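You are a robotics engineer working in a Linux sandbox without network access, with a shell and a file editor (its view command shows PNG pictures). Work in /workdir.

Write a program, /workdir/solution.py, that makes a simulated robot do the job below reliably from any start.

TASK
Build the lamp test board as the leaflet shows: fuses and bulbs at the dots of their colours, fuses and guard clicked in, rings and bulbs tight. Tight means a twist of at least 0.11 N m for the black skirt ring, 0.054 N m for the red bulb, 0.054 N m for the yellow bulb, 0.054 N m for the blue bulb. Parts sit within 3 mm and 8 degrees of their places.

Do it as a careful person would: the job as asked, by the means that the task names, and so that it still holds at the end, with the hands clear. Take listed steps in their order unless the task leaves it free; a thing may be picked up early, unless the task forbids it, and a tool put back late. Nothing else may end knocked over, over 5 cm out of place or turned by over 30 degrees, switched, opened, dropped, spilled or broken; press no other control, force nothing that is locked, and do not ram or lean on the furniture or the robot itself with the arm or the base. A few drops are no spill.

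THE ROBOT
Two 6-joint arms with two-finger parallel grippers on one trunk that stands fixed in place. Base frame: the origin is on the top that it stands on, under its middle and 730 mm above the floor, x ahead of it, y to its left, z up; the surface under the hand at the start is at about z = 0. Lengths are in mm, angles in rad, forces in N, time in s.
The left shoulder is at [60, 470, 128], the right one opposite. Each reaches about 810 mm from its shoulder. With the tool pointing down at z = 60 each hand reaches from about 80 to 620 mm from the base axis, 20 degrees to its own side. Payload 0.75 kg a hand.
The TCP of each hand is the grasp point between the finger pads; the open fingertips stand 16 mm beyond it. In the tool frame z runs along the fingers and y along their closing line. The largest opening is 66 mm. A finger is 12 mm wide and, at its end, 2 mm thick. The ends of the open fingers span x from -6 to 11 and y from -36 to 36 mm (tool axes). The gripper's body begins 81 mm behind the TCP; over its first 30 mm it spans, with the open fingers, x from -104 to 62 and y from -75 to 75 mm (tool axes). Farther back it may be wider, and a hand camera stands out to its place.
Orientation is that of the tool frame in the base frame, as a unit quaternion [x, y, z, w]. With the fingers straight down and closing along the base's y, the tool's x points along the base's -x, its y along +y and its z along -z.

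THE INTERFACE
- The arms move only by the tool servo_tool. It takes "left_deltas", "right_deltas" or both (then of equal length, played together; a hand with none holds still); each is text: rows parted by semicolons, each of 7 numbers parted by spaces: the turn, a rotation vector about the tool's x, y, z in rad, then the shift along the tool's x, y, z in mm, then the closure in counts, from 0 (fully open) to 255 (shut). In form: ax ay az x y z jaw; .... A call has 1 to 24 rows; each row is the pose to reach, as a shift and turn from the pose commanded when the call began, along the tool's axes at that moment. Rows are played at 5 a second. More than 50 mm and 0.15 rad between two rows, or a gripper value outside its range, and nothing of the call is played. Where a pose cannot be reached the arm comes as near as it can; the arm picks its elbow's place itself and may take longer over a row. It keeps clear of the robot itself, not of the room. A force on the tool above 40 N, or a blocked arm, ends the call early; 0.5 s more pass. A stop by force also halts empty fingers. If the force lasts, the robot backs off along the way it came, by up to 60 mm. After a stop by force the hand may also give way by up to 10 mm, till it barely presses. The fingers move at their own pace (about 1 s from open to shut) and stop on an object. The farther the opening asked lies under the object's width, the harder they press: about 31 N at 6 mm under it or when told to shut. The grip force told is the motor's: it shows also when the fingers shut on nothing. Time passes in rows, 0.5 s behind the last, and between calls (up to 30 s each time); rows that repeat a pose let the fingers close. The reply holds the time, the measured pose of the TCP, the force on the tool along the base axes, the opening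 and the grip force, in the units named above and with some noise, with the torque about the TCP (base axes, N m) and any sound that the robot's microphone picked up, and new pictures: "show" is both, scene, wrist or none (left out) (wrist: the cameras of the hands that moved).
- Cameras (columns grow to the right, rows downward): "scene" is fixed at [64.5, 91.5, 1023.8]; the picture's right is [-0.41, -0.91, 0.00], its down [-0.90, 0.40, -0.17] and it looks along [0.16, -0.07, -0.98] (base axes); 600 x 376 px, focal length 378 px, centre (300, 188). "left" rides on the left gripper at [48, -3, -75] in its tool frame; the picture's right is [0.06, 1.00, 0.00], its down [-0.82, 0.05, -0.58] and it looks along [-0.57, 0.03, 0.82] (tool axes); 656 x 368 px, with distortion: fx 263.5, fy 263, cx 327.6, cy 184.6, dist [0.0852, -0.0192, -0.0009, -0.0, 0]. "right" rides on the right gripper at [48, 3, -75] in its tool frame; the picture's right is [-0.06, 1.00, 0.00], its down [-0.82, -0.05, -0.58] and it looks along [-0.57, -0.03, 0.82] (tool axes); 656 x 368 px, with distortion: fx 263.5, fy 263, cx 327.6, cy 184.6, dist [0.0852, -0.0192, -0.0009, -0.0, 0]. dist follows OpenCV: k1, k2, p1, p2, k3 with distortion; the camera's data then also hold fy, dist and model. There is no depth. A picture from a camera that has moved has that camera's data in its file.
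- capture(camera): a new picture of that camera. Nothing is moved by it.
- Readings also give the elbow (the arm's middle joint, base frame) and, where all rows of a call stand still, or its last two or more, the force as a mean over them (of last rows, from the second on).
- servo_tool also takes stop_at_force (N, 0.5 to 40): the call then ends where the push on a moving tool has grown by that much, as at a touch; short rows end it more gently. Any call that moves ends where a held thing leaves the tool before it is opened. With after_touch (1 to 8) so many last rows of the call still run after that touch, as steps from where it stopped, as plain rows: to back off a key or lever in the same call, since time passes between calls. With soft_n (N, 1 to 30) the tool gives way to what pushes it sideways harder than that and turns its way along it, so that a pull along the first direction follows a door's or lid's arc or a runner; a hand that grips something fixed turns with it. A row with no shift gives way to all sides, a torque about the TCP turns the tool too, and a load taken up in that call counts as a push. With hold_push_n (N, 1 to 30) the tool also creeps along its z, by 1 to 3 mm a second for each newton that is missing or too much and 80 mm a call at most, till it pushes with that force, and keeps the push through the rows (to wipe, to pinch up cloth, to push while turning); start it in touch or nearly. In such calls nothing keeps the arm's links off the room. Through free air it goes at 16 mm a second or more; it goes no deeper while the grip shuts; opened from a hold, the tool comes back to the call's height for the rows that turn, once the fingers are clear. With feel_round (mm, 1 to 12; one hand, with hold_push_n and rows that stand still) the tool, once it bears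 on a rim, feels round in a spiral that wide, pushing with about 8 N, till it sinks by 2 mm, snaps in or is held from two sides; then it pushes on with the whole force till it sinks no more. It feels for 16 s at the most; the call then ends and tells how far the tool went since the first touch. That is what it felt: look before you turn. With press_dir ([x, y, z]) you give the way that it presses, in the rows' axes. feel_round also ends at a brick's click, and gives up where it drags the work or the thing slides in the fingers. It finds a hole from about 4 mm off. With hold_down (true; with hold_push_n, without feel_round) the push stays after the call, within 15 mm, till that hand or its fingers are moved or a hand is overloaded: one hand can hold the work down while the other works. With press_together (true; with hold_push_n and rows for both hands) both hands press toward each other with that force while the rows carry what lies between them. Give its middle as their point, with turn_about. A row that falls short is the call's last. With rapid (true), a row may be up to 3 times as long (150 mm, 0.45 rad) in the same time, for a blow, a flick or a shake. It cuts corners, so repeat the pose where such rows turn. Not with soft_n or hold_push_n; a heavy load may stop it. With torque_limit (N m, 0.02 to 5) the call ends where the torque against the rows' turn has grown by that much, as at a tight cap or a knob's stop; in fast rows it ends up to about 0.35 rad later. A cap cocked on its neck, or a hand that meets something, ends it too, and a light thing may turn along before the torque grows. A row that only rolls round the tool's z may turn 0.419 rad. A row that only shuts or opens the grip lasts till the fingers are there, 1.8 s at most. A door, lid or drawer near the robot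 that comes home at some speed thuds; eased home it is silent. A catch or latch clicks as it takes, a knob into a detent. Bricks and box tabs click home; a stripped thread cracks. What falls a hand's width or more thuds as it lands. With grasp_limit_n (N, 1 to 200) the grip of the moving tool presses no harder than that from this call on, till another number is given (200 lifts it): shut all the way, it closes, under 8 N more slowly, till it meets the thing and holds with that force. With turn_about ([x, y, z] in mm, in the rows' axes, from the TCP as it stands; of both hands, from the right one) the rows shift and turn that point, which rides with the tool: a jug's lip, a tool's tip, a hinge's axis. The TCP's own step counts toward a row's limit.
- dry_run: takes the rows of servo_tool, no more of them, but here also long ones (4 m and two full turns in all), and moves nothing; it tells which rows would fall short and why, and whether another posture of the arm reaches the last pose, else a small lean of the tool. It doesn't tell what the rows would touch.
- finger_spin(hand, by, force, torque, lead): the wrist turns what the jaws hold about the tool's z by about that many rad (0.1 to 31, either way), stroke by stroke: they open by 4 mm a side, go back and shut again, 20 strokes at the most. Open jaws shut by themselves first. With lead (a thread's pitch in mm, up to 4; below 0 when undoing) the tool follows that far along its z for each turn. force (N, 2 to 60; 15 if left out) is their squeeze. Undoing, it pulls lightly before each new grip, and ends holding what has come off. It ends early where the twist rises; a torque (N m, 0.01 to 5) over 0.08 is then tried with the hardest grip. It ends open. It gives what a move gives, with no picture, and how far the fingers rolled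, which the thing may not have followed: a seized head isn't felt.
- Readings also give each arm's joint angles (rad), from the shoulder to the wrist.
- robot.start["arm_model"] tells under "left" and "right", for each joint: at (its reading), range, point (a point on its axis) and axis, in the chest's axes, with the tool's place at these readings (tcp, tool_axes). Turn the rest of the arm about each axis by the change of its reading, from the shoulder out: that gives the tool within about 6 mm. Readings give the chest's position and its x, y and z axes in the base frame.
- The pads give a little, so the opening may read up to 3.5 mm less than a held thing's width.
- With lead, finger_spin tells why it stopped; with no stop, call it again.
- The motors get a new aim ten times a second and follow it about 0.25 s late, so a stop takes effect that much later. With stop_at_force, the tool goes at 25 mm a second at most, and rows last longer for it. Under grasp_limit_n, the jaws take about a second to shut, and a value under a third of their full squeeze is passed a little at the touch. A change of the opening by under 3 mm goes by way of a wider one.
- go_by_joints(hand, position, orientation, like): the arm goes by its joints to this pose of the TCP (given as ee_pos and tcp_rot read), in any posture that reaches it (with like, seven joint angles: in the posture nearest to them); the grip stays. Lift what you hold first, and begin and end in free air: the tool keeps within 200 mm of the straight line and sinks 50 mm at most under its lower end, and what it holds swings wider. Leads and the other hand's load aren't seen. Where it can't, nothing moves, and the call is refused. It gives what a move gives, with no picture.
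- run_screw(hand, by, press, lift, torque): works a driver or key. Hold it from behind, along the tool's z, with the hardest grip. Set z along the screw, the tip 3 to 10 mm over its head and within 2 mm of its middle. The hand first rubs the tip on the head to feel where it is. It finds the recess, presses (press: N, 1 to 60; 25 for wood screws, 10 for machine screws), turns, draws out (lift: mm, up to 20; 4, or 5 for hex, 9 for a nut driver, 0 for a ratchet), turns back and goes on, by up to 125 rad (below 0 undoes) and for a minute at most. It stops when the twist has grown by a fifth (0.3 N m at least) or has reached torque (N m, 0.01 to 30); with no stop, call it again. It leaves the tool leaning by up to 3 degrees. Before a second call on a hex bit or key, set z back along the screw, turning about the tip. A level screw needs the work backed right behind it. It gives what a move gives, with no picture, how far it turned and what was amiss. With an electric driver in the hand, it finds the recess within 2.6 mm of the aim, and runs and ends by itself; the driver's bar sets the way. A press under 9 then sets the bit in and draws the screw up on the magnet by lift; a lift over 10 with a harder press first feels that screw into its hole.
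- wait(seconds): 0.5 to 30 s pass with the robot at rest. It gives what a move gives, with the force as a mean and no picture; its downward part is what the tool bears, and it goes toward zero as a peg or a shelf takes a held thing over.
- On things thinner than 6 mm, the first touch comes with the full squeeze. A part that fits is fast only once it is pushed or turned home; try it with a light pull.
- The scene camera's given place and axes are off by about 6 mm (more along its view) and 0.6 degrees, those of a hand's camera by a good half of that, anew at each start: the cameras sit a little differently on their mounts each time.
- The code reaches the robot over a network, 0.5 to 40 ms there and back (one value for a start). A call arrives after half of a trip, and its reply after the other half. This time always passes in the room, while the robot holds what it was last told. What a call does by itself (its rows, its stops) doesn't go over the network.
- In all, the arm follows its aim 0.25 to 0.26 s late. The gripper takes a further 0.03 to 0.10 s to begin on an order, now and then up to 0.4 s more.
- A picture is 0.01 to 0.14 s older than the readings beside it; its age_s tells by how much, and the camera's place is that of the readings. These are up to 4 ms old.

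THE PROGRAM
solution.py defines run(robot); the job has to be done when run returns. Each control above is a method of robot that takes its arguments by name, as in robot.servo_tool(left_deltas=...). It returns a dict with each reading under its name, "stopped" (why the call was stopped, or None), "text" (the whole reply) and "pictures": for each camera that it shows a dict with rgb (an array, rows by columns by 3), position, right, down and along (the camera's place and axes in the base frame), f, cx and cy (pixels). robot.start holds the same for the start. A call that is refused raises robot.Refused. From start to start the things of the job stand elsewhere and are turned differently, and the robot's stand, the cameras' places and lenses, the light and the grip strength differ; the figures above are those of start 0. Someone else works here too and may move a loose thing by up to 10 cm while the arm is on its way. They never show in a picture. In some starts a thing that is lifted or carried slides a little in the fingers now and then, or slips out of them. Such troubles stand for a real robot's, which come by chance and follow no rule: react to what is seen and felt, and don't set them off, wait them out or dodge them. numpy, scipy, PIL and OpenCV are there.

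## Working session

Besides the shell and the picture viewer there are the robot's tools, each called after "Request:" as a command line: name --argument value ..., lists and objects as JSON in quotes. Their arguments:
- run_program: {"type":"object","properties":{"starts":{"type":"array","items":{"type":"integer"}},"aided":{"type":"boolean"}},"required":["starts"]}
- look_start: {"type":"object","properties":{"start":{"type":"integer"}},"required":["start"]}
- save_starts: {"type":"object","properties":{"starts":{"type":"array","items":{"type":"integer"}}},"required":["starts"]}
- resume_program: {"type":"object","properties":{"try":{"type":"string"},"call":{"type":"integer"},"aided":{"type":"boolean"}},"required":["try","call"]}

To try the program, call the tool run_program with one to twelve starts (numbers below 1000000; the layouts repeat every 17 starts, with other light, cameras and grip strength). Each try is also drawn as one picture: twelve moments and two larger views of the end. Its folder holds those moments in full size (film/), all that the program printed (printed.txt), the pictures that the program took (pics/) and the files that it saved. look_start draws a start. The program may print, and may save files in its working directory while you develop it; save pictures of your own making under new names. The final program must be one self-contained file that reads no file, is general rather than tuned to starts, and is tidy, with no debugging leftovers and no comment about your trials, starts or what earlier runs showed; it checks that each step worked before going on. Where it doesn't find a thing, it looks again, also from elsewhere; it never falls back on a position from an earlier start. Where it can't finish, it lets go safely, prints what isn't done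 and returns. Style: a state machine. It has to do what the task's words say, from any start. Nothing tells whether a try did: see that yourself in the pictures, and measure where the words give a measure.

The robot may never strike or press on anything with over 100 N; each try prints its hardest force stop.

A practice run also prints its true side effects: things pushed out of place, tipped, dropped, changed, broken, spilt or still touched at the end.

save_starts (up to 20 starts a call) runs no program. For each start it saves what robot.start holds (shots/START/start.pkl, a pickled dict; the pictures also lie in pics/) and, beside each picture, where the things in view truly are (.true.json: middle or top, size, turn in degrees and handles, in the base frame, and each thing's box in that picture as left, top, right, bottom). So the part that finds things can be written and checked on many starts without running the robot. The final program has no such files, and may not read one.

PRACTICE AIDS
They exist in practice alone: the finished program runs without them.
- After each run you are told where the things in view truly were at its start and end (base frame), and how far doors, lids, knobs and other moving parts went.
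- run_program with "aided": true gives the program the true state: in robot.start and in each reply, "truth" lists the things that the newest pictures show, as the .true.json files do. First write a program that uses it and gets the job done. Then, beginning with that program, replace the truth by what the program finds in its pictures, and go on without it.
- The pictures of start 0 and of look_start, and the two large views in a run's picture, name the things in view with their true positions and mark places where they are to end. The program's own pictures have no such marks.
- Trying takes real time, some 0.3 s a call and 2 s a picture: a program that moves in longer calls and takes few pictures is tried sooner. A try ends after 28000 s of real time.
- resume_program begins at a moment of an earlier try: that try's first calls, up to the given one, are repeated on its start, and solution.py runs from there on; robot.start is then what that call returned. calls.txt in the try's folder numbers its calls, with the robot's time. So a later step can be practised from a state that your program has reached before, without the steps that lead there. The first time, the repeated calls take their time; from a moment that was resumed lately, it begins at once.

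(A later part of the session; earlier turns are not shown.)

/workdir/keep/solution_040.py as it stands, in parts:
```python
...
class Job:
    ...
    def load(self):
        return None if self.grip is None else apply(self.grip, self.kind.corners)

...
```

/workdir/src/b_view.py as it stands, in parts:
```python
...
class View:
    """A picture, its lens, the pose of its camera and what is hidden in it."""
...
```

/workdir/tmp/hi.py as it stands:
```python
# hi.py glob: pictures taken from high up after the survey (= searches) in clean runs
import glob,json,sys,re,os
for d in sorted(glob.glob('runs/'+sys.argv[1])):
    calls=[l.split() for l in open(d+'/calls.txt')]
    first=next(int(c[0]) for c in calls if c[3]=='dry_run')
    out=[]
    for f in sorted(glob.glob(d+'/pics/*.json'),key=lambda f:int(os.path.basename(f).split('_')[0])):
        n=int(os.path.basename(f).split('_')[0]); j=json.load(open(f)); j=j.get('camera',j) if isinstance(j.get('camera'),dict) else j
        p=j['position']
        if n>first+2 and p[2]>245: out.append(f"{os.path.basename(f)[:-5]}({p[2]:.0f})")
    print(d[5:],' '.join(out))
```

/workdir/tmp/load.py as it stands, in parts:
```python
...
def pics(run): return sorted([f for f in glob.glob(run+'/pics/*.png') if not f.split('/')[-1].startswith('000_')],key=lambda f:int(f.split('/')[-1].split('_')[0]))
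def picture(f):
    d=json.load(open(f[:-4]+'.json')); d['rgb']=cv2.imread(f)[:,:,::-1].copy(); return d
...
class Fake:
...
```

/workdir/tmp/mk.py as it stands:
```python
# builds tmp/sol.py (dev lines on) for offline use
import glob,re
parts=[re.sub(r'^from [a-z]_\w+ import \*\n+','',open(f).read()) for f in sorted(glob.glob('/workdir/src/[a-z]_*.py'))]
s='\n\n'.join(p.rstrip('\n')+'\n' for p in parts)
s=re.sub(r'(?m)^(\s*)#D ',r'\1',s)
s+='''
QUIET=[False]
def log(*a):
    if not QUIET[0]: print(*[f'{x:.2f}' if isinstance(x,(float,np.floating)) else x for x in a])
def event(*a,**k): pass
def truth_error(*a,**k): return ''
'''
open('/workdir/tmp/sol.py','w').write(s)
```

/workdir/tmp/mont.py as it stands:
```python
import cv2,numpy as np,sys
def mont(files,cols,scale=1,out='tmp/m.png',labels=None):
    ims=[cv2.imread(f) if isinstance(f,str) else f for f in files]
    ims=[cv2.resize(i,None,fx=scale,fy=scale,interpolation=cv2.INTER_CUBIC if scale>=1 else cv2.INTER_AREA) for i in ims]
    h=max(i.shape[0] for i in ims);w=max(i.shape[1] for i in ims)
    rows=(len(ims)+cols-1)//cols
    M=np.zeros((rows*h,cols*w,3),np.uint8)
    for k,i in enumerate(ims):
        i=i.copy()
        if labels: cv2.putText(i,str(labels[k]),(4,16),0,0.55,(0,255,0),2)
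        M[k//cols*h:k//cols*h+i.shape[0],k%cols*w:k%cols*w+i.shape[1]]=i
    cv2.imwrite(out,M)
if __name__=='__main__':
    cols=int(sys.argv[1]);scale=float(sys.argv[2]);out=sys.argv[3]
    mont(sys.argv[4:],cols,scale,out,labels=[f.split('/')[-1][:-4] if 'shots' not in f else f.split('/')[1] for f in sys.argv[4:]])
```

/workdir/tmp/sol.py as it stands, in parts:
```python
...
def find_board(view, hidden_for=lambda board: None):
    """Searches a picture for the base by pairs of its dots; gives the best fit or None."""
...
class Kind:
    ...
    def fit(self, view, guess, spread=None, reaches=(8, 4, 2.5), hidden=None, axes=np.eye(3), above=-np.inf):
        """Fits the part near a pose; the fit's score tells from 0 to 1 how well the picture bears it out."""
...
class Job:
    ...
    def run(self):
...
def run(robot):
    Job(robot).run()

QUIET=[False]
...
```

Request:
run_program --starts '[148,149,150,151,152,153,109,131,132,133,134]'

```text
start 148: the program ran to its end; ended at 1188 s after 775 calls; force stops 0; side effects: none; picture: runs/041_start148/film.png
truly, at the start (base frame, mm): wooden lamp base middle [243.0, 89.0, 17.0], turned 51.0 degrees; cream holder foot middle [208.0, 310.0, 12.0], turned 79.0 degrees; brass lamp shell middle [162.0, -250.0, 13.0], turned 177.0 degrees; cream holder foot middle [385.0, 349.0, 12.0], turned 76.0 degrees; brass lamp shell middle [521.0, -252.0, 13.0], turned -22.0 degrees; cream holder foot middle [506.0, 302.0, 12.0], turned 59.0 degrees; brass lamp shell middle [436.0, -220.0, 13.0], turned 154.0 degrees; black skirt ring middle [174.0, -169.0, 14.0], turned 8.0 degrees; red bulb middle [467.0, 141.0, 41.0], turned -98.0 degrees; red fuse middle [434.0, -133.0, 14.0], turned -93.0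 degrees; black skirt ring middle [275.0, -255.0, 14.0], turned -100.0 degrees; yellow bulb middle [458.0, 82.0, 41.0], turned -98.0 degrees; yellow fuse middle [440.0, -34.0, 14.0], turned -93.0 degrees; black skirt ring middle [339.0, -147.0, 14.0], turned -134.0 degrees; blue bulb middle [475.0, 201.0, 41.0], turned -98.0 degrees; blue fuse middle [437.0, -84.0, 14.0], turned -93.0 degrees
truly, at the end (base frame, mm): wooden lamp base middle [243.0, 87.0, 17.0], turned 51.0 degrees; cream holder foot middle [225.0, 102.0, 31.0], turned 50.0 degrees; cream holder foot middle [284.0, 176.0, 31.0], turned 50.0 degrees; brass lamp shell middle [164.0, 27.0, 40.0], turned 46.0 degrees; cream holder foot middle [164.0, 27.0, 31.0], turned 50.0 degrees; black skirt ring middle [225.0, 102.0, 43.0], turned 20.0 degrees; red bulb middle [164.0, 27.0, 66.0], turned 68.0 degrees; red fuse middle [244.0, 22.0, 31.0], turned -129.0 degrees; black skirt ring middle [164.0, 27.0, 43.0], turned -65.0 degrees; yellow bulb middle [225.0, 102.0, 66.0], turned 56.0 degrees; yellow fuse middle [275.0, 60.0, 31.0], turned -129.0 degrees; black skirt ring middle [284.0, 176.0, 43.0], turned -75.0 degrees; blue bulb middle [284.0, 176.0, 66.0], turned 84.0 degrees; blue fuse middle [307.0, 99.0, 32.0], turned -129.0 degrees; clear fuse guard middle [276.0, 60.0, 30.0], turned 51.0 degrees; grey dimmer module middle [335.0, -380.0, 14.0], turned -90.0 degrees
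The lamp test board is built.

start 149: the program ran to its end; ended at 1162 s after 754 calls; force stops 0; side effects: none; picture: runs/041_start149/film.png
truly, at the start (base frame, mm): wooden lamp base middle [157.0, 62.0, 17.0], turned -96.0 degrees; cream holder foot middle [-2.0, 247.0, 12.0], turned 55.0 degrees; brass lamp shell middle [371.0, -202.0, 13.0], turned -44.0 degrees; cream holder foot middle [346.0, 334.0, 12.0], turned 82.0 degrees; brass lamp shell middle [133.0, -265.0, 13.0], turned -138.0 degrees; cream holder foot middle [204.0, 322.0, 12.0], turned -140.0 degrees; brass lamp shell middle [282.0, -191.0, 13.0], turned 140.0 degrees; black skirt ring middle [65.0, -211.0, 14.0], turned 95.0 degrees; red bulb middle [295.0, 145.0, 41.0], turned -91.0 degrees; red fuse middle [271.0, -113.0, 14.0], turned -88.0 degrees; black skirt ring middle [137.0, -197.0, 14.0], turned 75.0 degrees; yellow bulb middle [294.0, 85.0, 41.0], turned -91.0 degrees; yellow fuse middle [289.0, 15.0, 5.0], turned -101.0 degrees; black skirt ring middle [202.0, -245.0, 14.0], turned -88.0 degrees; blue bulb middle [300.0, 249.0, 37.0], turned 81.0 degrees; blue fuse middle [270.0, -63.0, 14.0], turned -88.0 degrees
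truly, at the end (base frame, mm): wooden lamp base middle [181.0, -12.0, 17.0], turned -97.0 degrees; cream holder foot middle [194.0, -108.0, 31.0], turned -98.0 degrees; cream holder foot middle [216.0, 79.0, 31.0], turned 82.0 degrees; brass lamp shell middle [194.0, -108.0, 40.0], turned -101.0 degrees; cream holder foot middle [205.0, -14.0, 31.0], turned -97.0 degrees; black skirt ring middle [205.0, -14.0, 43.0], turned 72.0 degrees; red bulb middle [216.0, 79.0, 66.0], turned 79.0 degrees; red fuse middle [145.0, 43.0, 31.0], turned -97.0 degrees; black skirt ring middle [216.0, 79.0, 43.0], turned 67.0 degrees; yellow bulb middle [205.0, -14.0, 66.0], turned 66.0 degrees; yellow fuse middle [139.0, -7.0, 31.0], turned -97.0 degrees; black skirt ring middle [194.0, -108.0, 43.0], turned -83.0 degrees; blue bulb middle [194.0, -108.0, 66.0], turned -142.0 degrees; blue fuse middle [134.0, -57.0, 31.0], turned -97.0 degrees; clear fuse guard middle [139.0, -7.0, 30.0], turned -97.0 degrees; black grid middle [340.0, -450.0, 15.0], turned -90.0 degrees
The lamp test board is built.

start 150: the program ran to its end; ended at 1144 s after 757 calls; force stops 0; side effects: none; picture: runs/041_start150/film.png
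truly, at the start (base frame, mm): wooden lamp base middle [262.0, 68.0, 17.0], turned -95.0 degrees; cream holder foot middle [252.0, 440.0, 12.0], turned -116.0 degrees; brass lamp shell middle [119.0, 55.0, 13.0], turned -135.0 degrees; cream holder foot middle [293.0, 298.0, 12.0], turned 121.0 degrees; brass lamp shell middle [83.0, -187.0, 13.0], turned -91.0 degrees; cream holder foot middle [51.0, 255.0, 12.0], turned -32.0 degrees; brass lamp shell middle [436.0, -151.0, 13.0], turned -17.0 degrees; black skirt ring middle [190.0, -146.0, 14.0], turned -121.0 degrees; red bulb middle [425.0, 160.0, 41.0], turned -81.0 degrees; red fuse middle [370.0, -75.0, 14.0], turned -90.0 degrees; black skirt ring middle [294.0, -156.0, 14.0], turned 97.0 degrees; yellow bulb middle [434.0, 101.0, 41.0], turned -81.0 degrees; yellow fuse middle [370.0, 25.0, 14.0], turned -90.0 degrees; black skirt ring middle [366.0, -176.0, 14.0], turned -89.0 degrees; blue bulb middle [435.0, 315.0, 37.0], turned 116.0 degrees; blue fuse middle [370.0, -25.0, 14.0], turned -90.0 degrees
truly, at the end (base frame, mm): wooden lamp base middle [262.0, 68.0, 17.0], turned -95.0 degrees; cream holder foot middle [294.0, 160.0, 31.0], turned -96.0 degrees; cream holder foot middle [286.0, 65.0, 31.0], turned 85.0 degrees; cream holder foot middle [278.0, -29.0, 31.0], turned 84.0 degrees; black skirt ring middle [294.0, 160.0, 43.0], turned -95.0 degrees; red bulb middle [294.0, 160.0, 66.0], turned 89.0 degrees; red fuse middle [225.0, 120.0, 31.0], turned -95.0 degrees; black skirt ring middle [286.0, 65.0, 43.0], turned 114.0 degrees; yellow bulb middle [286.0, 65.0, 66.0], turned 74.0 degrees; yellow fuse middle [220.0, 71.0, 31.0], turned -95.0 degrees; black skirt ring middle [278.0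, -29.0, 43.0], turned -81.0 degrees; blue bulb middle [278.0, -29.0, 66.0], turned -119.0 degrees; blue fuse middle [216.0, 22.0, 31.0], turned -95.0 degrees; clear fuse guard middle [220.0, 71.0, 30.0], turned -95.0 degrees; grey back box middle [350.0, -510.0, 13.0], turned -90.0 degrees; grey dimmer module middle [285.0, -330.0, 14.0], turned -90.0 degrees
The lamp test board is built.

start 151: the program ran to its end; ended at 1094 s after 729 calls; force stops 0; side effects: none; picture: runs/041_start151/film.png
truly, at the start (base frame, mm): wooden lamp base middle [252.0, 142.0, 17.0], turned -89.0 degrees; cream holder foot middle [352.0, 373.0, 12.0], turned 111.0 degrees; brass lamp shell middle [80.0, -62.0, 13.0], turned -44.0 degrees; cream holder foot middle [67.0, 244.0, 12.0], turned -165.0 degrees; brass lamp shell middle [127.0, 64.0, 13.0], turned 139.0 degrees; cream holder foot middle [334.0, 499.0, 12.0], turned 162.0 degrees; brass lamp shell middle [473.0, -141.0, 13.0], turned -121.0 degrees; black skirt ring middle [154.0, -140.0, 14.0], turned 178.0 degrees; red bulb middle [431.0, 217.0, 41.0], turned -83.0 degrees; red fuse middle [378.0, -14.0, 14.0], turned -92.0 degrees; black skirt ring middle [253.0, -118.0, 14.0], turned -96.0 degrees; yellow bulb middle [439.0, 157.0, 41.0], turned -83.0 degrees; yellow fuse middle [352.0, 179.0, 5.0], turned 109.0 degrees; black skirt ring middle [329.0, -156.0, 14.0], turned -119.0 degrees; blue bulb middle [424.0, 276.0, 41.0], turned -83.0 degrees; blue fuse middle [379.0, 36.0, 14.0], turned -92.0 degrees
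truly, at the end (base frame, mm): wooden lamp base middle [253.0, 142.0, 17.0], turned -89.0 degrees; cream holder foot middle [277.0, 142.0, 31.0], turned 90.0 degrees; brass lamp shell middle [277.0, 142.0, 40.0], turned 87.0 degrees; cream holder foot middle [279.0, 47.0, 31.0], turned -91.0 degrees; cream holder foot middle [276.0, 237.0, 31.0], turned 89.0 degrees; black skirt ring middle [277.0, 142.0, 43.0], turned -159.0 degrees; red bulb middle [276.0, 237.0, 66.0], turned 127.0 degrees; red fuse middle [210.0, 190.0, 31.0], turned -89.0 degrees; black skirt ring middle [276.0, 237.0, 43.0], turned -66.0 degrees; yellow bulb middle [277.0, 142.0, 66.0], turned 75.0 degrees; yellow fuse middle [211.0, 141.0, 31.0], turned 91.0 degrees; black skirt ring middle [279.0, 47.0, 43.0], turned -106.0 degrees; blue bulb middle [279.0, 47.0, 66.0], turned 66.0 degrees; blue fuse middle [212.0, 91.0, 31.0], turned -89.0 degrees; clear fuse guard middle [211.0, 141.0, 30.0], turned -89.0 degrees; grey back box middle [350.0, -460.0, 13.0], turned -90.0 degrees
The lamp test board is built.

start 152: the program ran to its end; ended at 1116 s after 751 calls; force stops 0; side effects: none; picture: runs/041_start152/film.png
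truly, at the start (base frame, mm): wooden lamp base middle [307.0, 59.0, 17.0], turned -87.0 degrees; cream holder foot middle [435.0, 419.0, 12.0], turned 57.0 degrees; brass lamp shell middle [169.0, 137.0, 13.0], turned -84.0 degrees; cream holder foot middle [500.0, 207.0, 12.0], turned -95.0 degrees; brass lamp shell middle [76.0, -241.0, 13.0], turned 88.0 degrees; cream holder foot middle [323.0, 363.0, 12.0], turned 178.0 degrees; brass lamp shell middle [378.0, -218.0, 13.0], turned 152.0 degrees; black skirt ring middle [222.0, -172.0, 14.0], turned 157.0 degrees; red bulb middle [423.0, 222.0, 41.0], turned -89.0 degrees; red fuse middle [443.0, -41.0, 14.0], turned -85.0 degrees; black skirt ring middle [303.0, -136.0, 14.0], turned -100.0 degrees; yellow bulb middle [424.0, 162.0, 41.0], turned -89.0 degrees; yellow fuse middle [435.0, 59.0, 14.0], turned -85.0 degrees; black skirt ring middle [432.0, -118.0, 14.0], turned -88.0 degrees; blue bulb middle [422.0, 282.0, 41.0], turned -89.0 degrees; blue fuse middle [439.0, 9.0, 14.0], turned -85.0 degrees
truly, at the end (base frame, mm): wooden lamp base middle [306.0, 67.0, 17.0], turned -88.0 degrees; cream holder foot middle [326.0, 163.0, 31.0], turned 91.0 degrees; cream holder foot middle [333.0, -27.0, 31.0], turned -89.0 degrees; brass lamp shell middle [333.0, -27.0, 40.0], turned 88.0 degrees; cream holder foot middle [330.0, 68.0, 31.0], turned 91.0 degrees; black skirt ring middle [333.0, -27.0, 43.0], turned 149.0 degrees; red bulb middle [326.0, 163.0, 66.0], turned 104.0 degrees; red fuse middle [262.0, 116.0, 31.0], turned -88.0 degrees; black skirt ring middle [330.0, 68.0, 43.0], turned -100.0 degrees; yellow bulb middle [330.0, 68.0, 66.0], turned 77.0 degrees; yellow fuse middle [264.0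, 65.0, 31.0], turned -88.0 degrees; black skirt ring middle [326.0, 163.0, 43.0], turned -12.0 degrees; blue bulb middle [333.0, -27.0, 66.0], turned 57.0 degrees; blue fuse middle [266.0, 16.0, 31.0], turned -88.0 degrees; clear fuse guard middle [264.0, 65.0, 30.0], turned -88.0 degrees; grey back box middle [400.0, -510.0, 13.0], turned -90.0 degrees
The lamp test board is built.

start 153: the program ran to its end; ended at 1225 s after 818 calls; force stops 0; side effects: none; picture: runs/041_start153/film.png
truly, at the start (base frame, mm): wooden lamp base middle [242.0, -43.0, 17.0], turned -84.0 degrees; cream holder foot middle [93.0, 14.0, 12.0], turned 65.0 degrees; brass lamp shell middle [175.0, -272.0, 13.0], turned 10.0 degrees; cream holder foot middle [194.0, 200.0, 12.0], turned 99.0 degrees; brass lamp shell middle [252.0, -369.0, 13.0], turned -98.0 degrees; cream holder foot middle [369.0, 265.0, 12.0], turned 67.0 degrees; brass lamp shell middle [511.0, -286.0, 13.0], turned 2.0 degrees; black skirt ring middle [65.0, -196.0, 14.0], turned 43.0 degrees; red bulb middle [408.0, 33.0, 41.0], turned -106.0 degrees; red fuse middle [367.0, -224.0, 9.0], turned -162.0 degrees; black skirt ring middle [268.0, -254.0, 14.0], turned -113.0 degrees; yellow bulb middle [391.0, -24.0, 41.0], turned -106.0 degrees; yellow fuse middle [370.0, -116.0, 14.0], turned -88.0 degrees; black skirt ring middle [341.0, -320.0, 14.0], turned 104.0 degrees; blue bulb middle [424.0, 91.0, 41.0], turned -106.0 degrees; blue fuse middle [371.0, -166.0, 14.0], turned -88.0 degrees
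truly, at the end (base frame, mm): wooden lamp base middle [242.0, -43.0, 17.0], turned -84.0 degrees; cream holder foot middle [276.0, -135.0, 31.0], turned 95.0 degrees; brass lamp shell middle [256.0, 54.0, 40.0], turned -87.0 degrees; cream holder foot middle [266.0, -41.0, 31.0], turned 94.0 degrees; cream holder foot middle [256.0, 53.0, 31.0], turned 94.0 degrees; black skirt ring middle [256.0, 53.0, 43.0], turned 12.0 degrees; red bulb middle [256.0, 54.0, 66.0], turned 80.0 degrees; red fuse middle [195.0, 2.0, 31.0], turned -84.0 degrees; black skirt ring middle [266.0, -41.0, 43.0], turned -95.0 degrees; yellow bulb middle [266.0, -40.0, 66.0], turned 75.0 degrees; yellow fuse middle [200.0, -48.0, 31.0], turned -84.0 degrees; black skirt ring middle [276.0, -135.0, 43.0], turned 133.0 degrees; blue bulb middle [276.0, -135.0, 66.0], turned 13.0 degrees; blue fuse middle [205.0, -97.0, 31.0], turned -84.0 degrees; clear fuse guard middle [200.0, -48.0, 30.0], turned -84.0 degrees; grey dimmer module middle [285.0, -480.0, 14.0], turned -90.0 degrees
The lamp test board is built.

start 109: the program ran to its end; ended at 1452 s after 963 calls; force stops 0; side effects: none; picture: runs/041_start109/film.png
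truly, at the start (base frame, mm): wooden lamp base middle [103.0, 227.0, 17.0], turned -70.0 degrees; cream holder foot middle [208.0, -17.0, 12.0], turned 120.0 degrees; brass lamp shell middle [218.0, -240.0, 13.0], turned 133.0 degrees; cream holder foot middle [299.0, 301.0, 12.0], turned -177.0 degrees; brass lamp shell middle [214.0, -126.0, 13.0], turned -40.0 degrees; cream holder foot middle [403.0, 296.0, 12.0], turned 143.0 degrees; brass lamp shell middle [413.0, -318.0, 13.0], turned 158.0 degrees; black skirt ring middle [305.0, -305.0, 14.0], turned -14.0 degrees; red bulb middle [360.0, 87.0, 41.0], turned -71.0 degrees; red fuse middle [278.0, -162.0, 14.0], turned -120.0 degrees; black skirt ring middle [340.0, -232.0, 14.0], turned -102.0 degrees; yellow bulb middle [380.0, 31.0, 41.0], turned -71.0 degrees; yellow fuse middle [340.0, -55.0, 12.0], turned 70.0 degrees; black skirt ring middle [487.0, -281.0, 14.0], turned -2.0 degrees; blue bulb middle [337.0, 208.0, 20.0], turned 12.0 degrees; blue fuse middle [304.0, -119.0, 14.0], turned -120.0 degrees
truly, at the end (base frame, mm): wooden lamp base middle [203.0, 186.0, 17.0], turned -69.0 degrees; cream holder foot middle [260.0, 107.0, 31.0], turned 110.0 degrees; brass lamp shell middle [191.0, 284.0, 40.0], turned 106.0 degrees; cream holder foot middle [192.0, 284.0, 31.0], turned 110.0 degrees; brass lamp shell middle [226.0, 194.0, 40.0], turned -73.0 degrees; cream holder foot middle [226.0, 194.0, 31.0], turned 110.0 degrees; black skirt ring middle [260.0, 107.0, 43.0], turned 20.0 degrees; red bulb middle [191.0, 284.0, 66.0], turned 155.0 degrees; red fuse middle [147.0, 217.0, 31.0], turned -69.0 degrees; black skirt ring middle [226.0, 194.0, 43.0], turned -59.0 degrees; yellow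 bulb middle [226.0, 194.0, 66.0], turned 98.0 degrees; yellow fuse middle [164.0, 171.0, 31.0], turned -69.0 degrees; black skirt ring middle [192.0, 284.0, 43.0], turned 139.0 degrees; blue bulb middle [260.0, 107.0, 66.0], turned 96.0 degrees; blue fuse middle [182.0, 124.0, 31.0], turned -69.0 degrees; clear fuse guard middle [164.0, 171.0, 30.0], turned -69.0 degrees
The lamp test board is built.

start 131: the program ran to its end; ended at 1350 s after 933 calls; force stops 0; side effects: none; picture: runs/041_start131/film.png
truly, at the start (base frame, mm): wooden lamp base middle [243.0, 89.0, 17.0], turned 51.0 degrees; cream holder foot middle [208.0, 310.0, 12.0], turned 79.0 degrees; cream holder foot middle [385.0, 349.0, 12.0], turned 76.0 degrees; brass lamp shell middle [521.0, -252.0, 13.0], turned -22.0 degrees; cream holder foot middle [506.0, 302.0, 12.0], turned 59.0 degrees; brass lamp shell middle [436.0, -220.0, 13.0], turned 154.0 degrees; red bulb middle [467.0, 141.0, 41.0], turned -98.0 degrees; red fuse middle [434.0, -133.0, 14.0], turned -93.0 degrees; black skirt ring middle [275.0, -255.0, 14.0], turned -100.0 degrees; yellow bulb middle [458.0, 82.0, 41.0], turned -98.0 degrees; yellow fuse middle [440.0, -34.0, 14.0], turned -93.0 degrees; black skirt ring middle [339.0, -147.0, 14.0], turned -134.0 degrees; blue bulb middle [475.0, 201.0, 41.0], turned -98.0 degrees; blue fuse middle [437.0, -84.0, 14.0], turned -93.0 degrees; clear fuse guard middle [487.0, -58.0, 11.0], turned 86.0 degrees; bulb stand middle [467.0, 141.0, 10.0], turned -98.0 degrees
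truly, at the end (base frame, mm): wooden lamp base middle [242.0, 87.0, 17.0], turned 51.0 degrees; cream holder foot middle [224.0, 102.0, 31.0], turned 49.0 degrees; cream holder foot middle [284.0, 175.0, 31.0], turned 49.0 degrees; brass lamp shell middle [164.0, 28.0, 40.0], turned 47.0 degrees; cream holder foot middle [163.0, 28.0, 31.0], turned 49.0 degrees; black skirt ring middle [224.0, 102.0, 43.0], turned 21.0 degrees; red bulb middle [164.0, 28.0, 66.0], turned 70.0 degrees; red fuse middle [243.0, 21.0, 31.0], turned -129.0 degrees; black skirt ring middle [163.0, 28.0, 43.0], turned -58.0 degrees; yellow bulb middle [224.0, 102.0, 66.0], turned 55.0 degrees; yellow fuse middle [274.0, 59.0, 31.0], turned -129.0 degrees; black skirt ring middle [284.0, 175.0, 43.0], turned -77.0 degrees; blue bulb middle [284.0, 176.0, 66.0], turned 88.0 degrees; blue fuse middle [306.0, 98.0, 31.0], turned -129.0 degrees; clear fuse guard middle [275.0, 60.0, 30.0], turned 50.0 degrees; grey dimmer module middle [335.0, -380.0, 14.0], turned -90.0 degrees
The lamp test board is built.

start 132: the program ran to its end; ended at 1146 s after 736 calls; force stops 0; side effects: none; picture: runs/041_start132/film.png
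truly, at the start (base frame, mm): wooden lamp base middle [157.0, 62.0, 17.0], turned -96.0 degrees; cream holder foot middle [-2.0, 247.0, 12.0], turned 55.0 degrees; brass lamp shell middle [371.0, -202.0, 13.0], turned -44.0 degrees; cream holder foot middle [346.0, 334.0, 12.0], turned 82.0 degrees; brass lamp shell middle [133.0, -265.0, 13.0], turned -138.0 degrees; cream holder foot middle [204.0, 322.0, 12.0], turned -140.0 degrees; brass lamp shell middle [282.0, -191.0, 13.0], turned 140.0 degrees; black skirt ring middle [65.0, -211.0, 14.0], turned 96.0 degrees; red bulb middle [295.0, 145.0, 41.0], turned -91.0 degrees; red fuse middle [271.0, -113.0, 14.0], turned -88.0 degrees; black skirt ring middle [137.0, -197.0, 14.0], turned 75.0 degrees; yellow bulb middle [294.0, 85.0, 41.0], turned -91.0 degrees; yellow fuse middle [289.0, 15.0, 5.0], turned -101.0 degrees; black skirt ring middle [202.0, -245.0, 14.0], turned -88.0 degrees; blue bulb middle [300.0, 250.0, 37.0], turned 81.0 degrees; blue fuse middle [270.0, -63.0, 14.0], turned -88.0 degrees
truly, at the end (base frame, mm): wooden lamp base middle [158.0, 63.0, 17.0], turned -96.0 degrees; cream holder foot middle [173.0, -34.0, 31.0], turned -97.0 degrees; cream holder foot middle [192.0, 155.0, 31.0], turned 83.0 degrees; cream holder foot middle [182.0, 61.0, 31.0], turned -97.0 degrees; black skirt ring middle [182.0, 61.0, 43.0], turned 83.0 degrees; red bulb middle [192.0, 155.0, 66.0], turned 66.0 degrees; red fuse middle [121.0, 117.0, 31.0], turned -96.0 degrees; black skirt ring middle [192.0, 155.0, 43.0], turned 44.0 degrees; yellow bulb middle [182.0, 60.0, 66.0], turned 80.0 degrees; yellow fuse middle [117.0, 67.0, 31.0], turned -96.0 degrees; black skirt ring middle [173.0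, -34.0, 43.0], turned -80.0 degrees; blue bulb middle [173.0, -34.0, 66.0], turned -139.0 degrees; blue fuse middle [112.0, 18.0, 31.0], turned -96.0 degrees; clear fuse guard middle [117.0, 68.0, 30.0], turned -96.0 degrees; black grid middle [340.0, -450.0, 15.0], turned -90.0 degrees; switch bar leaflet middle [486.0, -560.0, 133.0], turned -90.0 degrees
The lamp test board is built.

start 133: the program ran to its end; ended at 1216 s after 814 calls; force stops 0; side effects: none; picture: runs/041_start133/film.png
truly, at the start (base frame, mm): wooden lamp base middle [262.0, 68.0, 17.0], turned -95.0 degrees; cream holder foot middle [252.0, 440.0, 12.0], turned -116.0 degrees; brass lamp shell middle [119.0, 55.0, 13.0], turned -135.0 degrees; cream holder foot middle [293.0, 298.0, 12.0], turned 121.0 degrees; brass lamp shell middle [83.0, -187.0, 13.0], turned -91.0 degrees; cream holder foot middle [51.0, 255.0, 12.0], turned -32.0 degrees; brass lamp shell middle [436.0, -151.0, 13.0], turned -17.0 degrees; black skirt ring middle [190.0, -146.0, 14.0], turned -121.0 degrees; red bulb middle [425.0, 160.0, 41.0], turned -81.0 degrees; red fuse middle [370.0, -75.0, 14.0], turned -90.0 degrees; black skirt ring middle [294.0, -156.0, 14.0], turned 97.0 degrees; yellow bulb middle [434.0, 101.0, 41.0], turned -81.0 degrees; yellow fuse middle [370.0, 25.0, 14.0], turned -90.0 degrees; black skirt ring middle [366.0, -176.0, 14.0], turned -89.0 degrees; blue bulb middle [435.0, 315.0, 37.0], turned 116.0 degrees; blue fuse middle [370.0, -25.0, 14.0], turned -90.0 degrees
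truly, at the end (base frame, mm): wooden lamp base middle [280.0, 90.0, 17.0], turned -94.0 degrees; cream holder foot middle [312.0, 182.0, 31.0], turned -96.0 degrees; cream holder foot middle [304.0, 88.0, 31.0], turned 84.0 degrees; cream holder foot middle [297.0, -7.0, 31.0], turned 85.0 degrees; black skirt ring middle [312.0, 182.0, 43.0], turned -82.0 degrees; red bulb middle [312.0, 182.0, 66.0], turned 88.0 degrees; red fuse middle [243.0, 144.0, 31.0], turned -94.0 degrees; black skirt ring middle [304.0, 88.0, 43.0], turned 113.0 degrees; yellow bulb middle [305.0, 88.0, 66.0], turned 88.0 degrees; yellow fuse middle [239.0, 92.0, 31.0], turned -94.0 degrees; black skirt ring middle [297.0, -7.0, 43.0], turned -79.0 degrees; blue bulb middle [297.0, -7.0, 66.0], turned -117.0 degrees; blue fuse middle [235.0, 44.0, 31.0], turned -94.0 degrees; clear fuse guard middle [239.0, 93.0, 30.0], turned -94.0 degrees; grey back box middle [350.0, -510.0, 13.0], turned -90.0 degrees; grey dimmer module middle [285.0, -330.0, 14.0], turned -90.0 degrees
The lamp test board is built.

start 134: the program ran to its end; ended at 1087 s after 733 calls; force stops 0; side effects: none; picture: runs/041_start134/film.png
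truly, at the start (base frame, mm): wooden lamp base middle [252.0, 142.0, 17.0], turned -89.0 degrees; cream holder foot middle [352.0, 373.0, 12.0], turned 111.0 degrees; brass lamp shell middle [80.0, -62.0, 13.0], turned -44.0 degrees; cream holder foot middle [67.0, 244.0, 12.0], turned -165.0 degrees; brass lamp shell middle [127.0, 64.0, 13.0], turned 139.0 degrees; cream holder foot middle [334.0, 499.0, 12.0], turned 162.0 degrees; brass lamp shell middle [473.0, -141.0, 13.0], turned -121.0 degrees; black skirt ring middle [154.0, -140.0, 14.0], turned 178.0 degrees; red bulb middle [431.0, 217.0, 41.0], turned -83.0 degrees; red fuse middle [378.0, -14.0, 14.0], turned -92.0 degrees; black skirt ring middle [253.0, -118.0, 14.0], turned -96.0 degrees; yellow bulb middle [439.0, 157.0, 41.0], turned -83.0 degrees; yellow fuse middle [352.0, 179.0, 5.0], turned 109.0 degrees; black skirt ring middle [329.0, -156.0, 14.0], turned -119.0 degrees; blue bulb middle [424.0, 276.0, 41.0], turned -83.0 degrees; blue fuse middle [379.0, 36.0, 14.0], turned -92.0 degrees
truly, at the end (base frame, mm): wooden lamp base middle [253.0, 142.0, 17.0], turned -89.0 degrees; cream holder foot middle [277.0, 142.0, 31.0], turned 89.0 degrees; cream holder foot middle [278.0, 47.0, 31.0], turned -91.0 degrees; brass lamp shell middle [276.0, 237.0, 40.0], turned -93.0 degrees; cream holder foot middle [276.0, 237.0, 31.0], turned 89.0 degrees; brass lamp shell middle [279.0, 47.0, 40.0], turned -93.0 degrees; black skirt ring middle [277.0, 142.0, 43.0], turned -168.0 degrees; red bulb middle [276.0, 237.0, 66.0], turned 107.0 degrees; red fuse middle [210.0, 190.0, 31.0], turned -89.0 degrees; black skirt ring middle [276.0, 237.0, 43.0], turned -75.0 degrees; yellow bulb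 middle [277.0, 142.0, 66.0], turned 63.0 degrees; yellow fuse middle [211.0, 140.0, 31.0], turned 91.0 degrees; black skirt ring middle [278.0, 47.0, 43.0], turned -112.0 degrees; blue bulb middle [279.0, 47.0, 66.0], turned 69.0 degrees; blue fuse middle [212.0, 90.0, 31.0], turned -89.0 degrees; clear fuse guard middle [211.0, 141.0, 30.0], turned -89.0 degrees
The lamp test board is built.
```

```bash
cd /workdir; python3 tmp/hi.py '041*' | cut -c1-300; cat tmp/m2.py; for r in 040_start147 041_start131; do echo $r; python3 - $r <<'E'
import sys,glob,json,os
d='runs/'+sys.argv[1]
print(' '.join(f"{int(os.path.basename(f).split('_')[0])}{os.path.basename(f).split('_')[1][0]}({j[0]:.0f},{j[1]:.0f},{j[2]:.0f})" for f in sorted(glob.glob(d+'/pics/*.json'),key=lambda f:int(os.path.basename(f).split('_')[0]))[29:] for j in [json.load(open(f))['position']]))
E
done
```

```text
041_start109 089_left(274) 188_left(317) 190_left(318) 926_left(274) 928_left(273) 931_left(277) 934_left(317) 936_left(317) 938_left(317)
041_start131 065_left(282) 071_left(259)
041_start132 068_left(279) 073_left(255) 342_right(288) 344_right(289)
041_start133 065_left(280) 071_left(258) 095_left(274)
041_start134 067_left(280) 072_left(258)
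041_start148 065_left(285) 070_left(263)
041_start149 068_left(288) 073_left(263) 097_right(271) 099_right(272)
041_start150 065_left(286) 071_left(265)
041_start151 067_left(276) 072_left(254)
041_start152 065_left(280) 071_left(263) 524_right(285)
041_start153 066_left(267) 071_left(258) 094_right(297)
import cv2,sys,numpy as np,os
ims=[]
for a in sys.argv[1:]:
    r,p=a.split(':'); im=cv2.imread(f'runs/{r}/pics/{p}.png'); im=cv2.resize(im[::-1,::-1].copy(),(437,245),interpolation=cv2.INTER_AREA)
    cv2.putText(im,a,(4,14),0,.45,(0,255,255),1); ims.append(im)
while len(ims)%3: ims.append(ims[0]*0)
cv2.imwrite('tmp/a.png',np.vstack([np.hstack(ims[i:i+3]) for i in range(0,len(ims),3)]))
040_start147
79r(358,-109,131) 90r(203,-93,146) 98r(204,-92,144) 114r(203,-96,144) 127r(200,-96,152) 131r(356,-157,126) 139r(196,2,146) 150r(196,3,147) 154r(415,-84,125) 164r(195,-48,146) 179r(198,-49,147) 183r(462,-127,128) 193r(196,-62,141) 215r(196,-62,148) 235r(198,-60,146) 243l(166,418,138) 254l(215,385,283) 259l(164,418,140) 266l(220,86,155) 279l(220,85,162) 283l(351,365,140) 293l(249,40,154) 305l(252,40,159) 310l(225,321,121) 317l(230,-40,136) 330l(231,-43,144) 334l(90,-16,144) 341l(223,108,179) 355l(227,105,173) 360r(445,-301,139) 370r(217,-17,166) 384r(220,-20,165) 394r(223,-24,165) 409r(219,-20,164) 426r(225,-21,165) 443r(224,-20,165) 453r(222,-18,167) 468r(450,-282,151) 485r(441,-304,141) 494r(219,-116,170) 509r(224,-120,134) 513r(221,-120,167) 517r(379,-302,139) 524r(294,-29,176) 547r(297,-26,167) 552r(231,-258,140) 561r(233,-141,170) 574r(238,-138,136) 578r(234,-139,174) 582r(304,-77,175) 627r(248,-144,175) 631r(401,-220,140) 639r(237,-47,166) 656r(237,-43,170) 660r(304,20,177) 696r(252,-51,172) 700r(46,-159,123) 711r(241,24,152) 726r(241,25,158) 731l(267,37,180) 769l(239,121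,178) 771l(254,291,166) 774l(532,272,168) 777l(210,145,168) 781l(356,213,192) 789l(236,126,204) 800l(238,121,225) 805l(264,39,227) 828l(312,99,224) 831l(253,250,166) 835l(277,-42,166) 838l(526,198,166) 842l(334,146,193) 849l(238,33,207) 863l(240,27,226) 868r(303,21,225) 893r(225,25,217) 896l(260,355,158) 898l(364,100,163) 902l(536,399,160) 907l(346,302,169) 914l(244,-38,183) 925l(246,-44,158) 929l(247,-46,211) 931l(216,-66,221) 937r(308,-78,222) 962r(232,-65,217)
041_start131
79r(430,-180,131) 88r(216,-11,144) 100r(215,-12,147) 105r(425,-94,124) 113r(246,11,135) 122r(248,10,131) 139r(245,13,137) 144r(434,-154,114) 151r(269,41,126) 160r(270,42,119) 169r(269,42,118) 181r(269,41,120) 201r(268,41,128) 205r(482,-127,117) 213r(232,7,134) 228r(231,7,134) 234l(175,339,136) 241l(208,146,149) 252l(210,144,157) 256l(346,369,139) 263l(259,213,148) 274l(257,211,157) 278l(474,332,138) 287l(138,69,150) 299l(140,64,154) 305r(486,-277,139) 315r(179,-18,173) 333r(181,-11,166) 338r(152,-262,150) 346r(228,118,180) 365r(229,123,168) 368r(246,43,211) 373r(399,-243,137) 381r(108,-110,144) 399l(154,-26,139) 408l(267,219,169) 423l(269,220,168) 433l(268,220,168) 450l(268,220,168) 463l(269,220,168) 476l(267,221,168) 490l(270,233,162) 500l(162,-21,131) 512l(154,-29,139) 519l(268,220,170) 529l(272,217,136) 533l(269,219,169) 541l(272,216,136) 544l(269,219,169) 556l(269,219,169) 569l(273,216,136) 572l(269,220,169) 583l(271,216,135) 587l(272,216,170) 592r(240,-283,140) 600r(154,-17,168) 612r(156,-16,170) 617l(154,-17,170) 651l(144,71,174) 656r(147,-236,118) 663r(211,29,148) 676r(212,29,151) 682l(224,55,171) 715l(208,144,174) 720r(310,-183,139) 729r(108,-121,133) 746l(123,-23,141) 756l(257,216,166) 766l(256,214,174) 770l(293,131,171) 807l(249,204,175) 809l(326,299,163) 811l(608,326,166) 815l(308,144,162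) 819l(452,241,192) 827l(256,215,201) 837l(259,212,223) 841l(295,131,220) 866l(331,202,221) 869l(330,254,162) 871l(554,297,184) 874l(295,102,161) 878l(444,183,191) 885l(148,75,203) 900l(149,70,220) 904l(155,-15,220) 931l(216,20,219) 934l(333,208,162) 937l(356,-61,168) 940l(560,229,184) 944l(417,124,182) 951l(203,159,192) 961l(206,156,214) 965l(223,56,218) 990l(277,107,220)
```

```bash
cd /workdir && rm -f tmp/a.png && python3 - <<'E'
import glob,os,subprocess
args=[]
for r,n in [('040_start138',206),('040_start147',254),('040_start143',684),('041_start132',342),('041_start152',524),('041_start153',94)]:
    P=sorted([os.path.basename(f)[:-4] for f in glob.glob(f'runs/{r}/pics/*.png')],key=lambda f:int(f.split('_')[0]))
    i=next(k for k,p in enumerate(P) if int(p.split('_')[0])==n)
    args+=[f'{r}:{p}' for p in P[i-1:i+2]]
    print(r,P[i-3:i+4])
subprocess.run(['python3','tmp/m2.py']+args)
E
```

```text
040_start138 ['184_right', '199_right', '204_left', '206_left', '211_left', '221_left', '235_left']
040_start147 ['215_right', '235_right', '243_left', '254_left', '259_left', '266_left', '279_left']
040_start143 ['643_left', '676_left', '682_right', '684_right', '688_right', '698_right', '716_left']
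041_start132 ['322_right', '335_right', '340_right', '342_right', '344_right', '348_right', '356_right']
041_start152 ['474_left', '516_left', '522_right', '524_right', '528_right', '535_right', '551_left']
041_start153 ['073_left', '080_right', '092_right', '094_right', '099_right', '103_right', '111_right']
```

View /workdir/tmp/a.png

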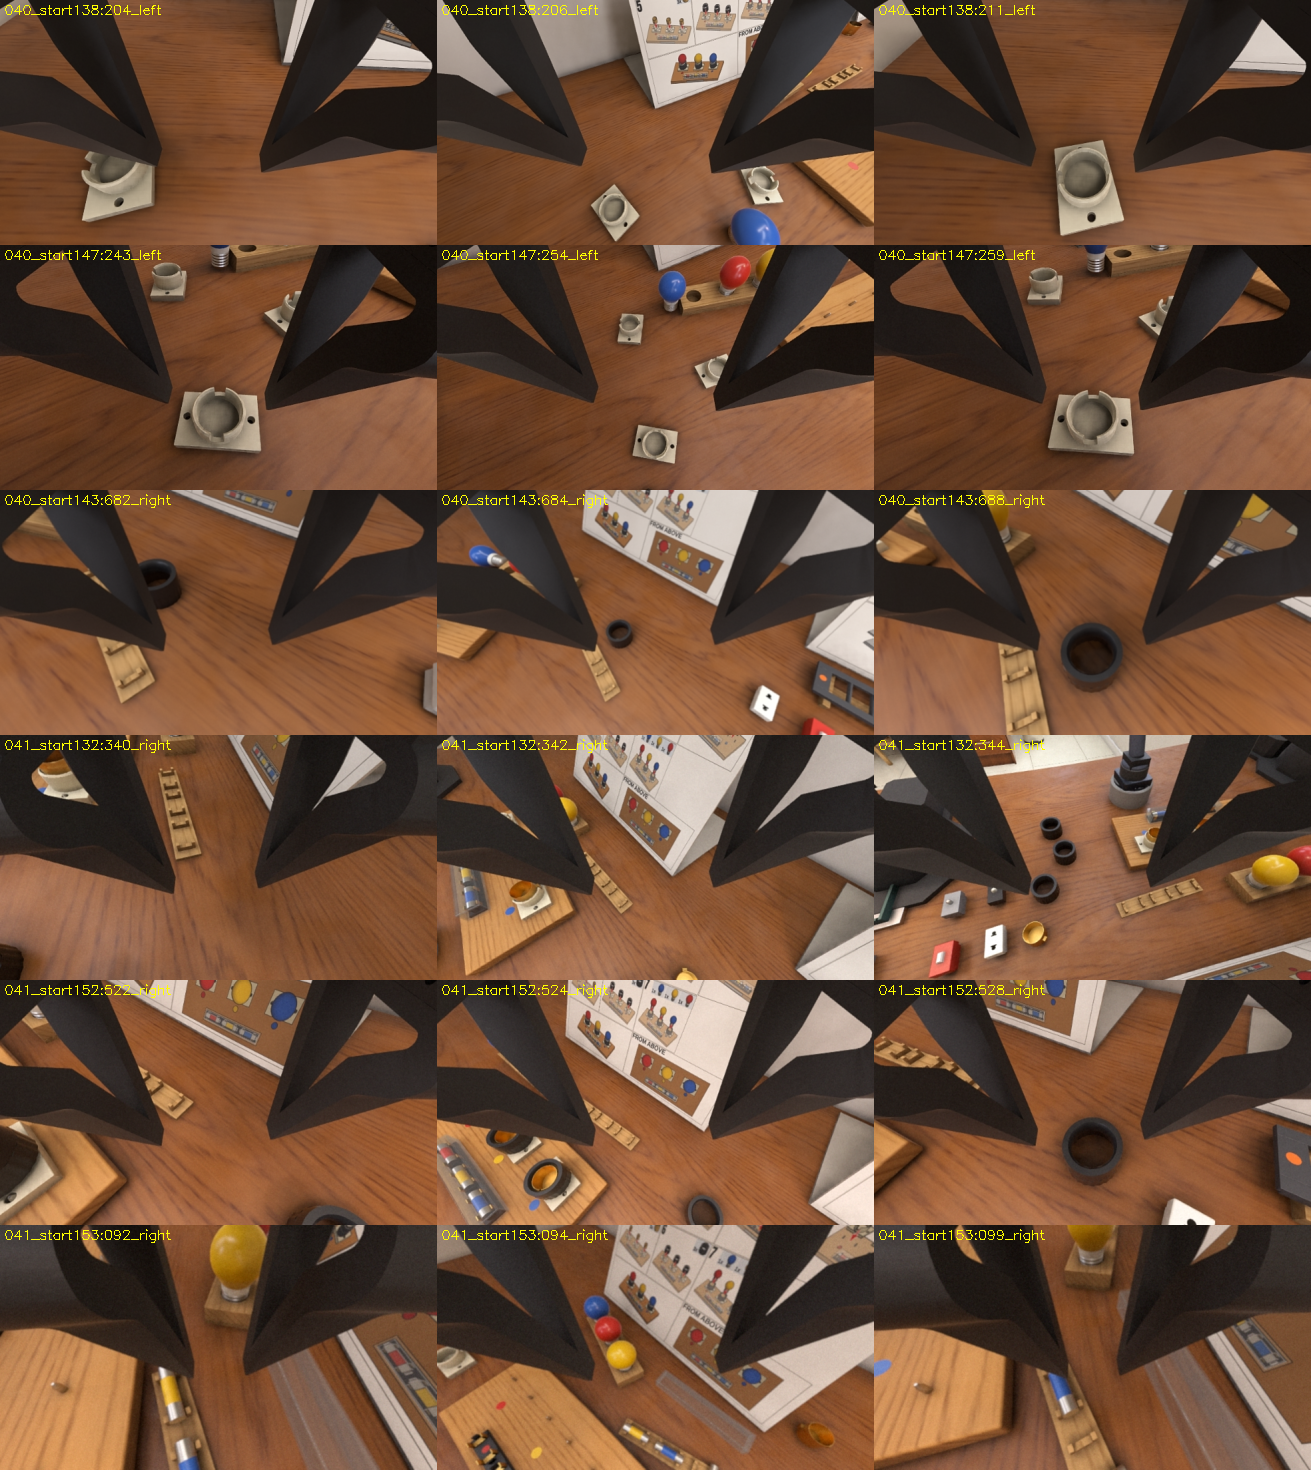

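```bash
cd /workdir && rm -f tmp/a.png && python3 - <<'E'
import glob,os,subprocess
args=[]
for r,n,off in [('041_start149',97,(-2,-1,1)),('041_start133',95,(-2,-1,0)),('040_start143',979,(-3,-2,-1)),('040_start143',979,(0,6,7)),('040_start147',453,(-1,0,1)),('041_start131',529,(-1,0,2))]:
    P=sorted([os.path.basename(f)[:-4] for f in glob.glob(f'runs/{r}/pics/*.png')],key=lambda f:int(f.split('_')[0]))
    i=next(k for k,p in enumerate(P) if int(p.split('_')[0])==n)
    args+=[f'{r}:{P[i+o]}' for o in off]
    print(r,P[i-5:i+3])
subprocess.run(['python3','tmp/m2.py']+args)
E
cat > tmp/bs.py <<'E'
# base pose through a clean run, from its own pictures
from load import *
import os
sol.QUIET[0]=True
for run in sys.argv[1:]:
    run='runs/'+run; P=pics(run); rb=Fake('runs/008_start4'); out=[]
    for f in P[10:]:
        v=View(picture(f)); fit=find_board(v)
        if fit is not None:
            B=v.camera@fit.local; n=os.path.basename(f); out.append(f"{n[:5]}({B[0,3]:.0f},{B[1,3]:.0f})")
    print(run,' '.join(out))
E
timeout 400 python3 tmp/bs.py 040_start147 041_start152 | cut -c1-1500
```

```text
041_start149 ['073_left', '075_left', '081_right', '092_right', '095_right', '097_right', '099_right', '102_right']
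041_start133 ['071_left', '073_left', '078_left', '091_left', '093_left', '095_left', '097_left', '113_left']
040_start143 ['958_left', '961_left', '968_left', '975_left', '977_left', '979_left', '981_left', '984_left']
040_start143 ['958_left', '961_left', '968_left', '975_left', '977_left', '979_left', '981_left', '984_left']
040_start147 ['384_right', '394_right', '409_right', '426_right', '443_right', '453_right', '468_right', '485_right']
041_start131 ['476_left', '490_left', '500_left', '512_left', '519_left', '529_left', '533_left', '541_left']
runs/040_start147 033_r(255,-1) 036_r(253,-5) 038_r(249,4) 041_r(248,1) 044_r(260,-3) 046_r(259,2) 049_r(257,9) 051_r(257,6) 055_l(239,-2) 058_l(235,-8) 061_l(238,-8) 063_l(236,-5) 066_l(234,-3) 068_l(243,-4) 071_l(240,-5) 073_l(242,-2) 127_r(251,-4) 179_r(251,-4) 193_r(250,-4) 215_r(250,-4) 235_r(250,-4) 370_r(247,-6) 384_r(247,-6) 394_r(247,-6) 409_r(247,-7) 426_r(247,-7) 443_r(246,-8) 453_r(246,-9) 893_r(243,-8)
runs/041_start152 034_r(303,67) 036_r(304,69) 039_r(305,70) 041_r(304,70) 044_r(302,68) 046_r(305,65) 049_r(306,67) 051_r(306,66) 055_l(310,55) 058_l(307,56) 060_l(304,54) 063_l(306,55) 065_l(309,53) 068_l(309,53) 071_l(305,49) 073_l(308,51) 108_l(308,53) 193_r(300,67) 206_r(299,67) 246_l(301,61) 260_l(301,61) 370_r(301,73) 704_l(309,63)
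```

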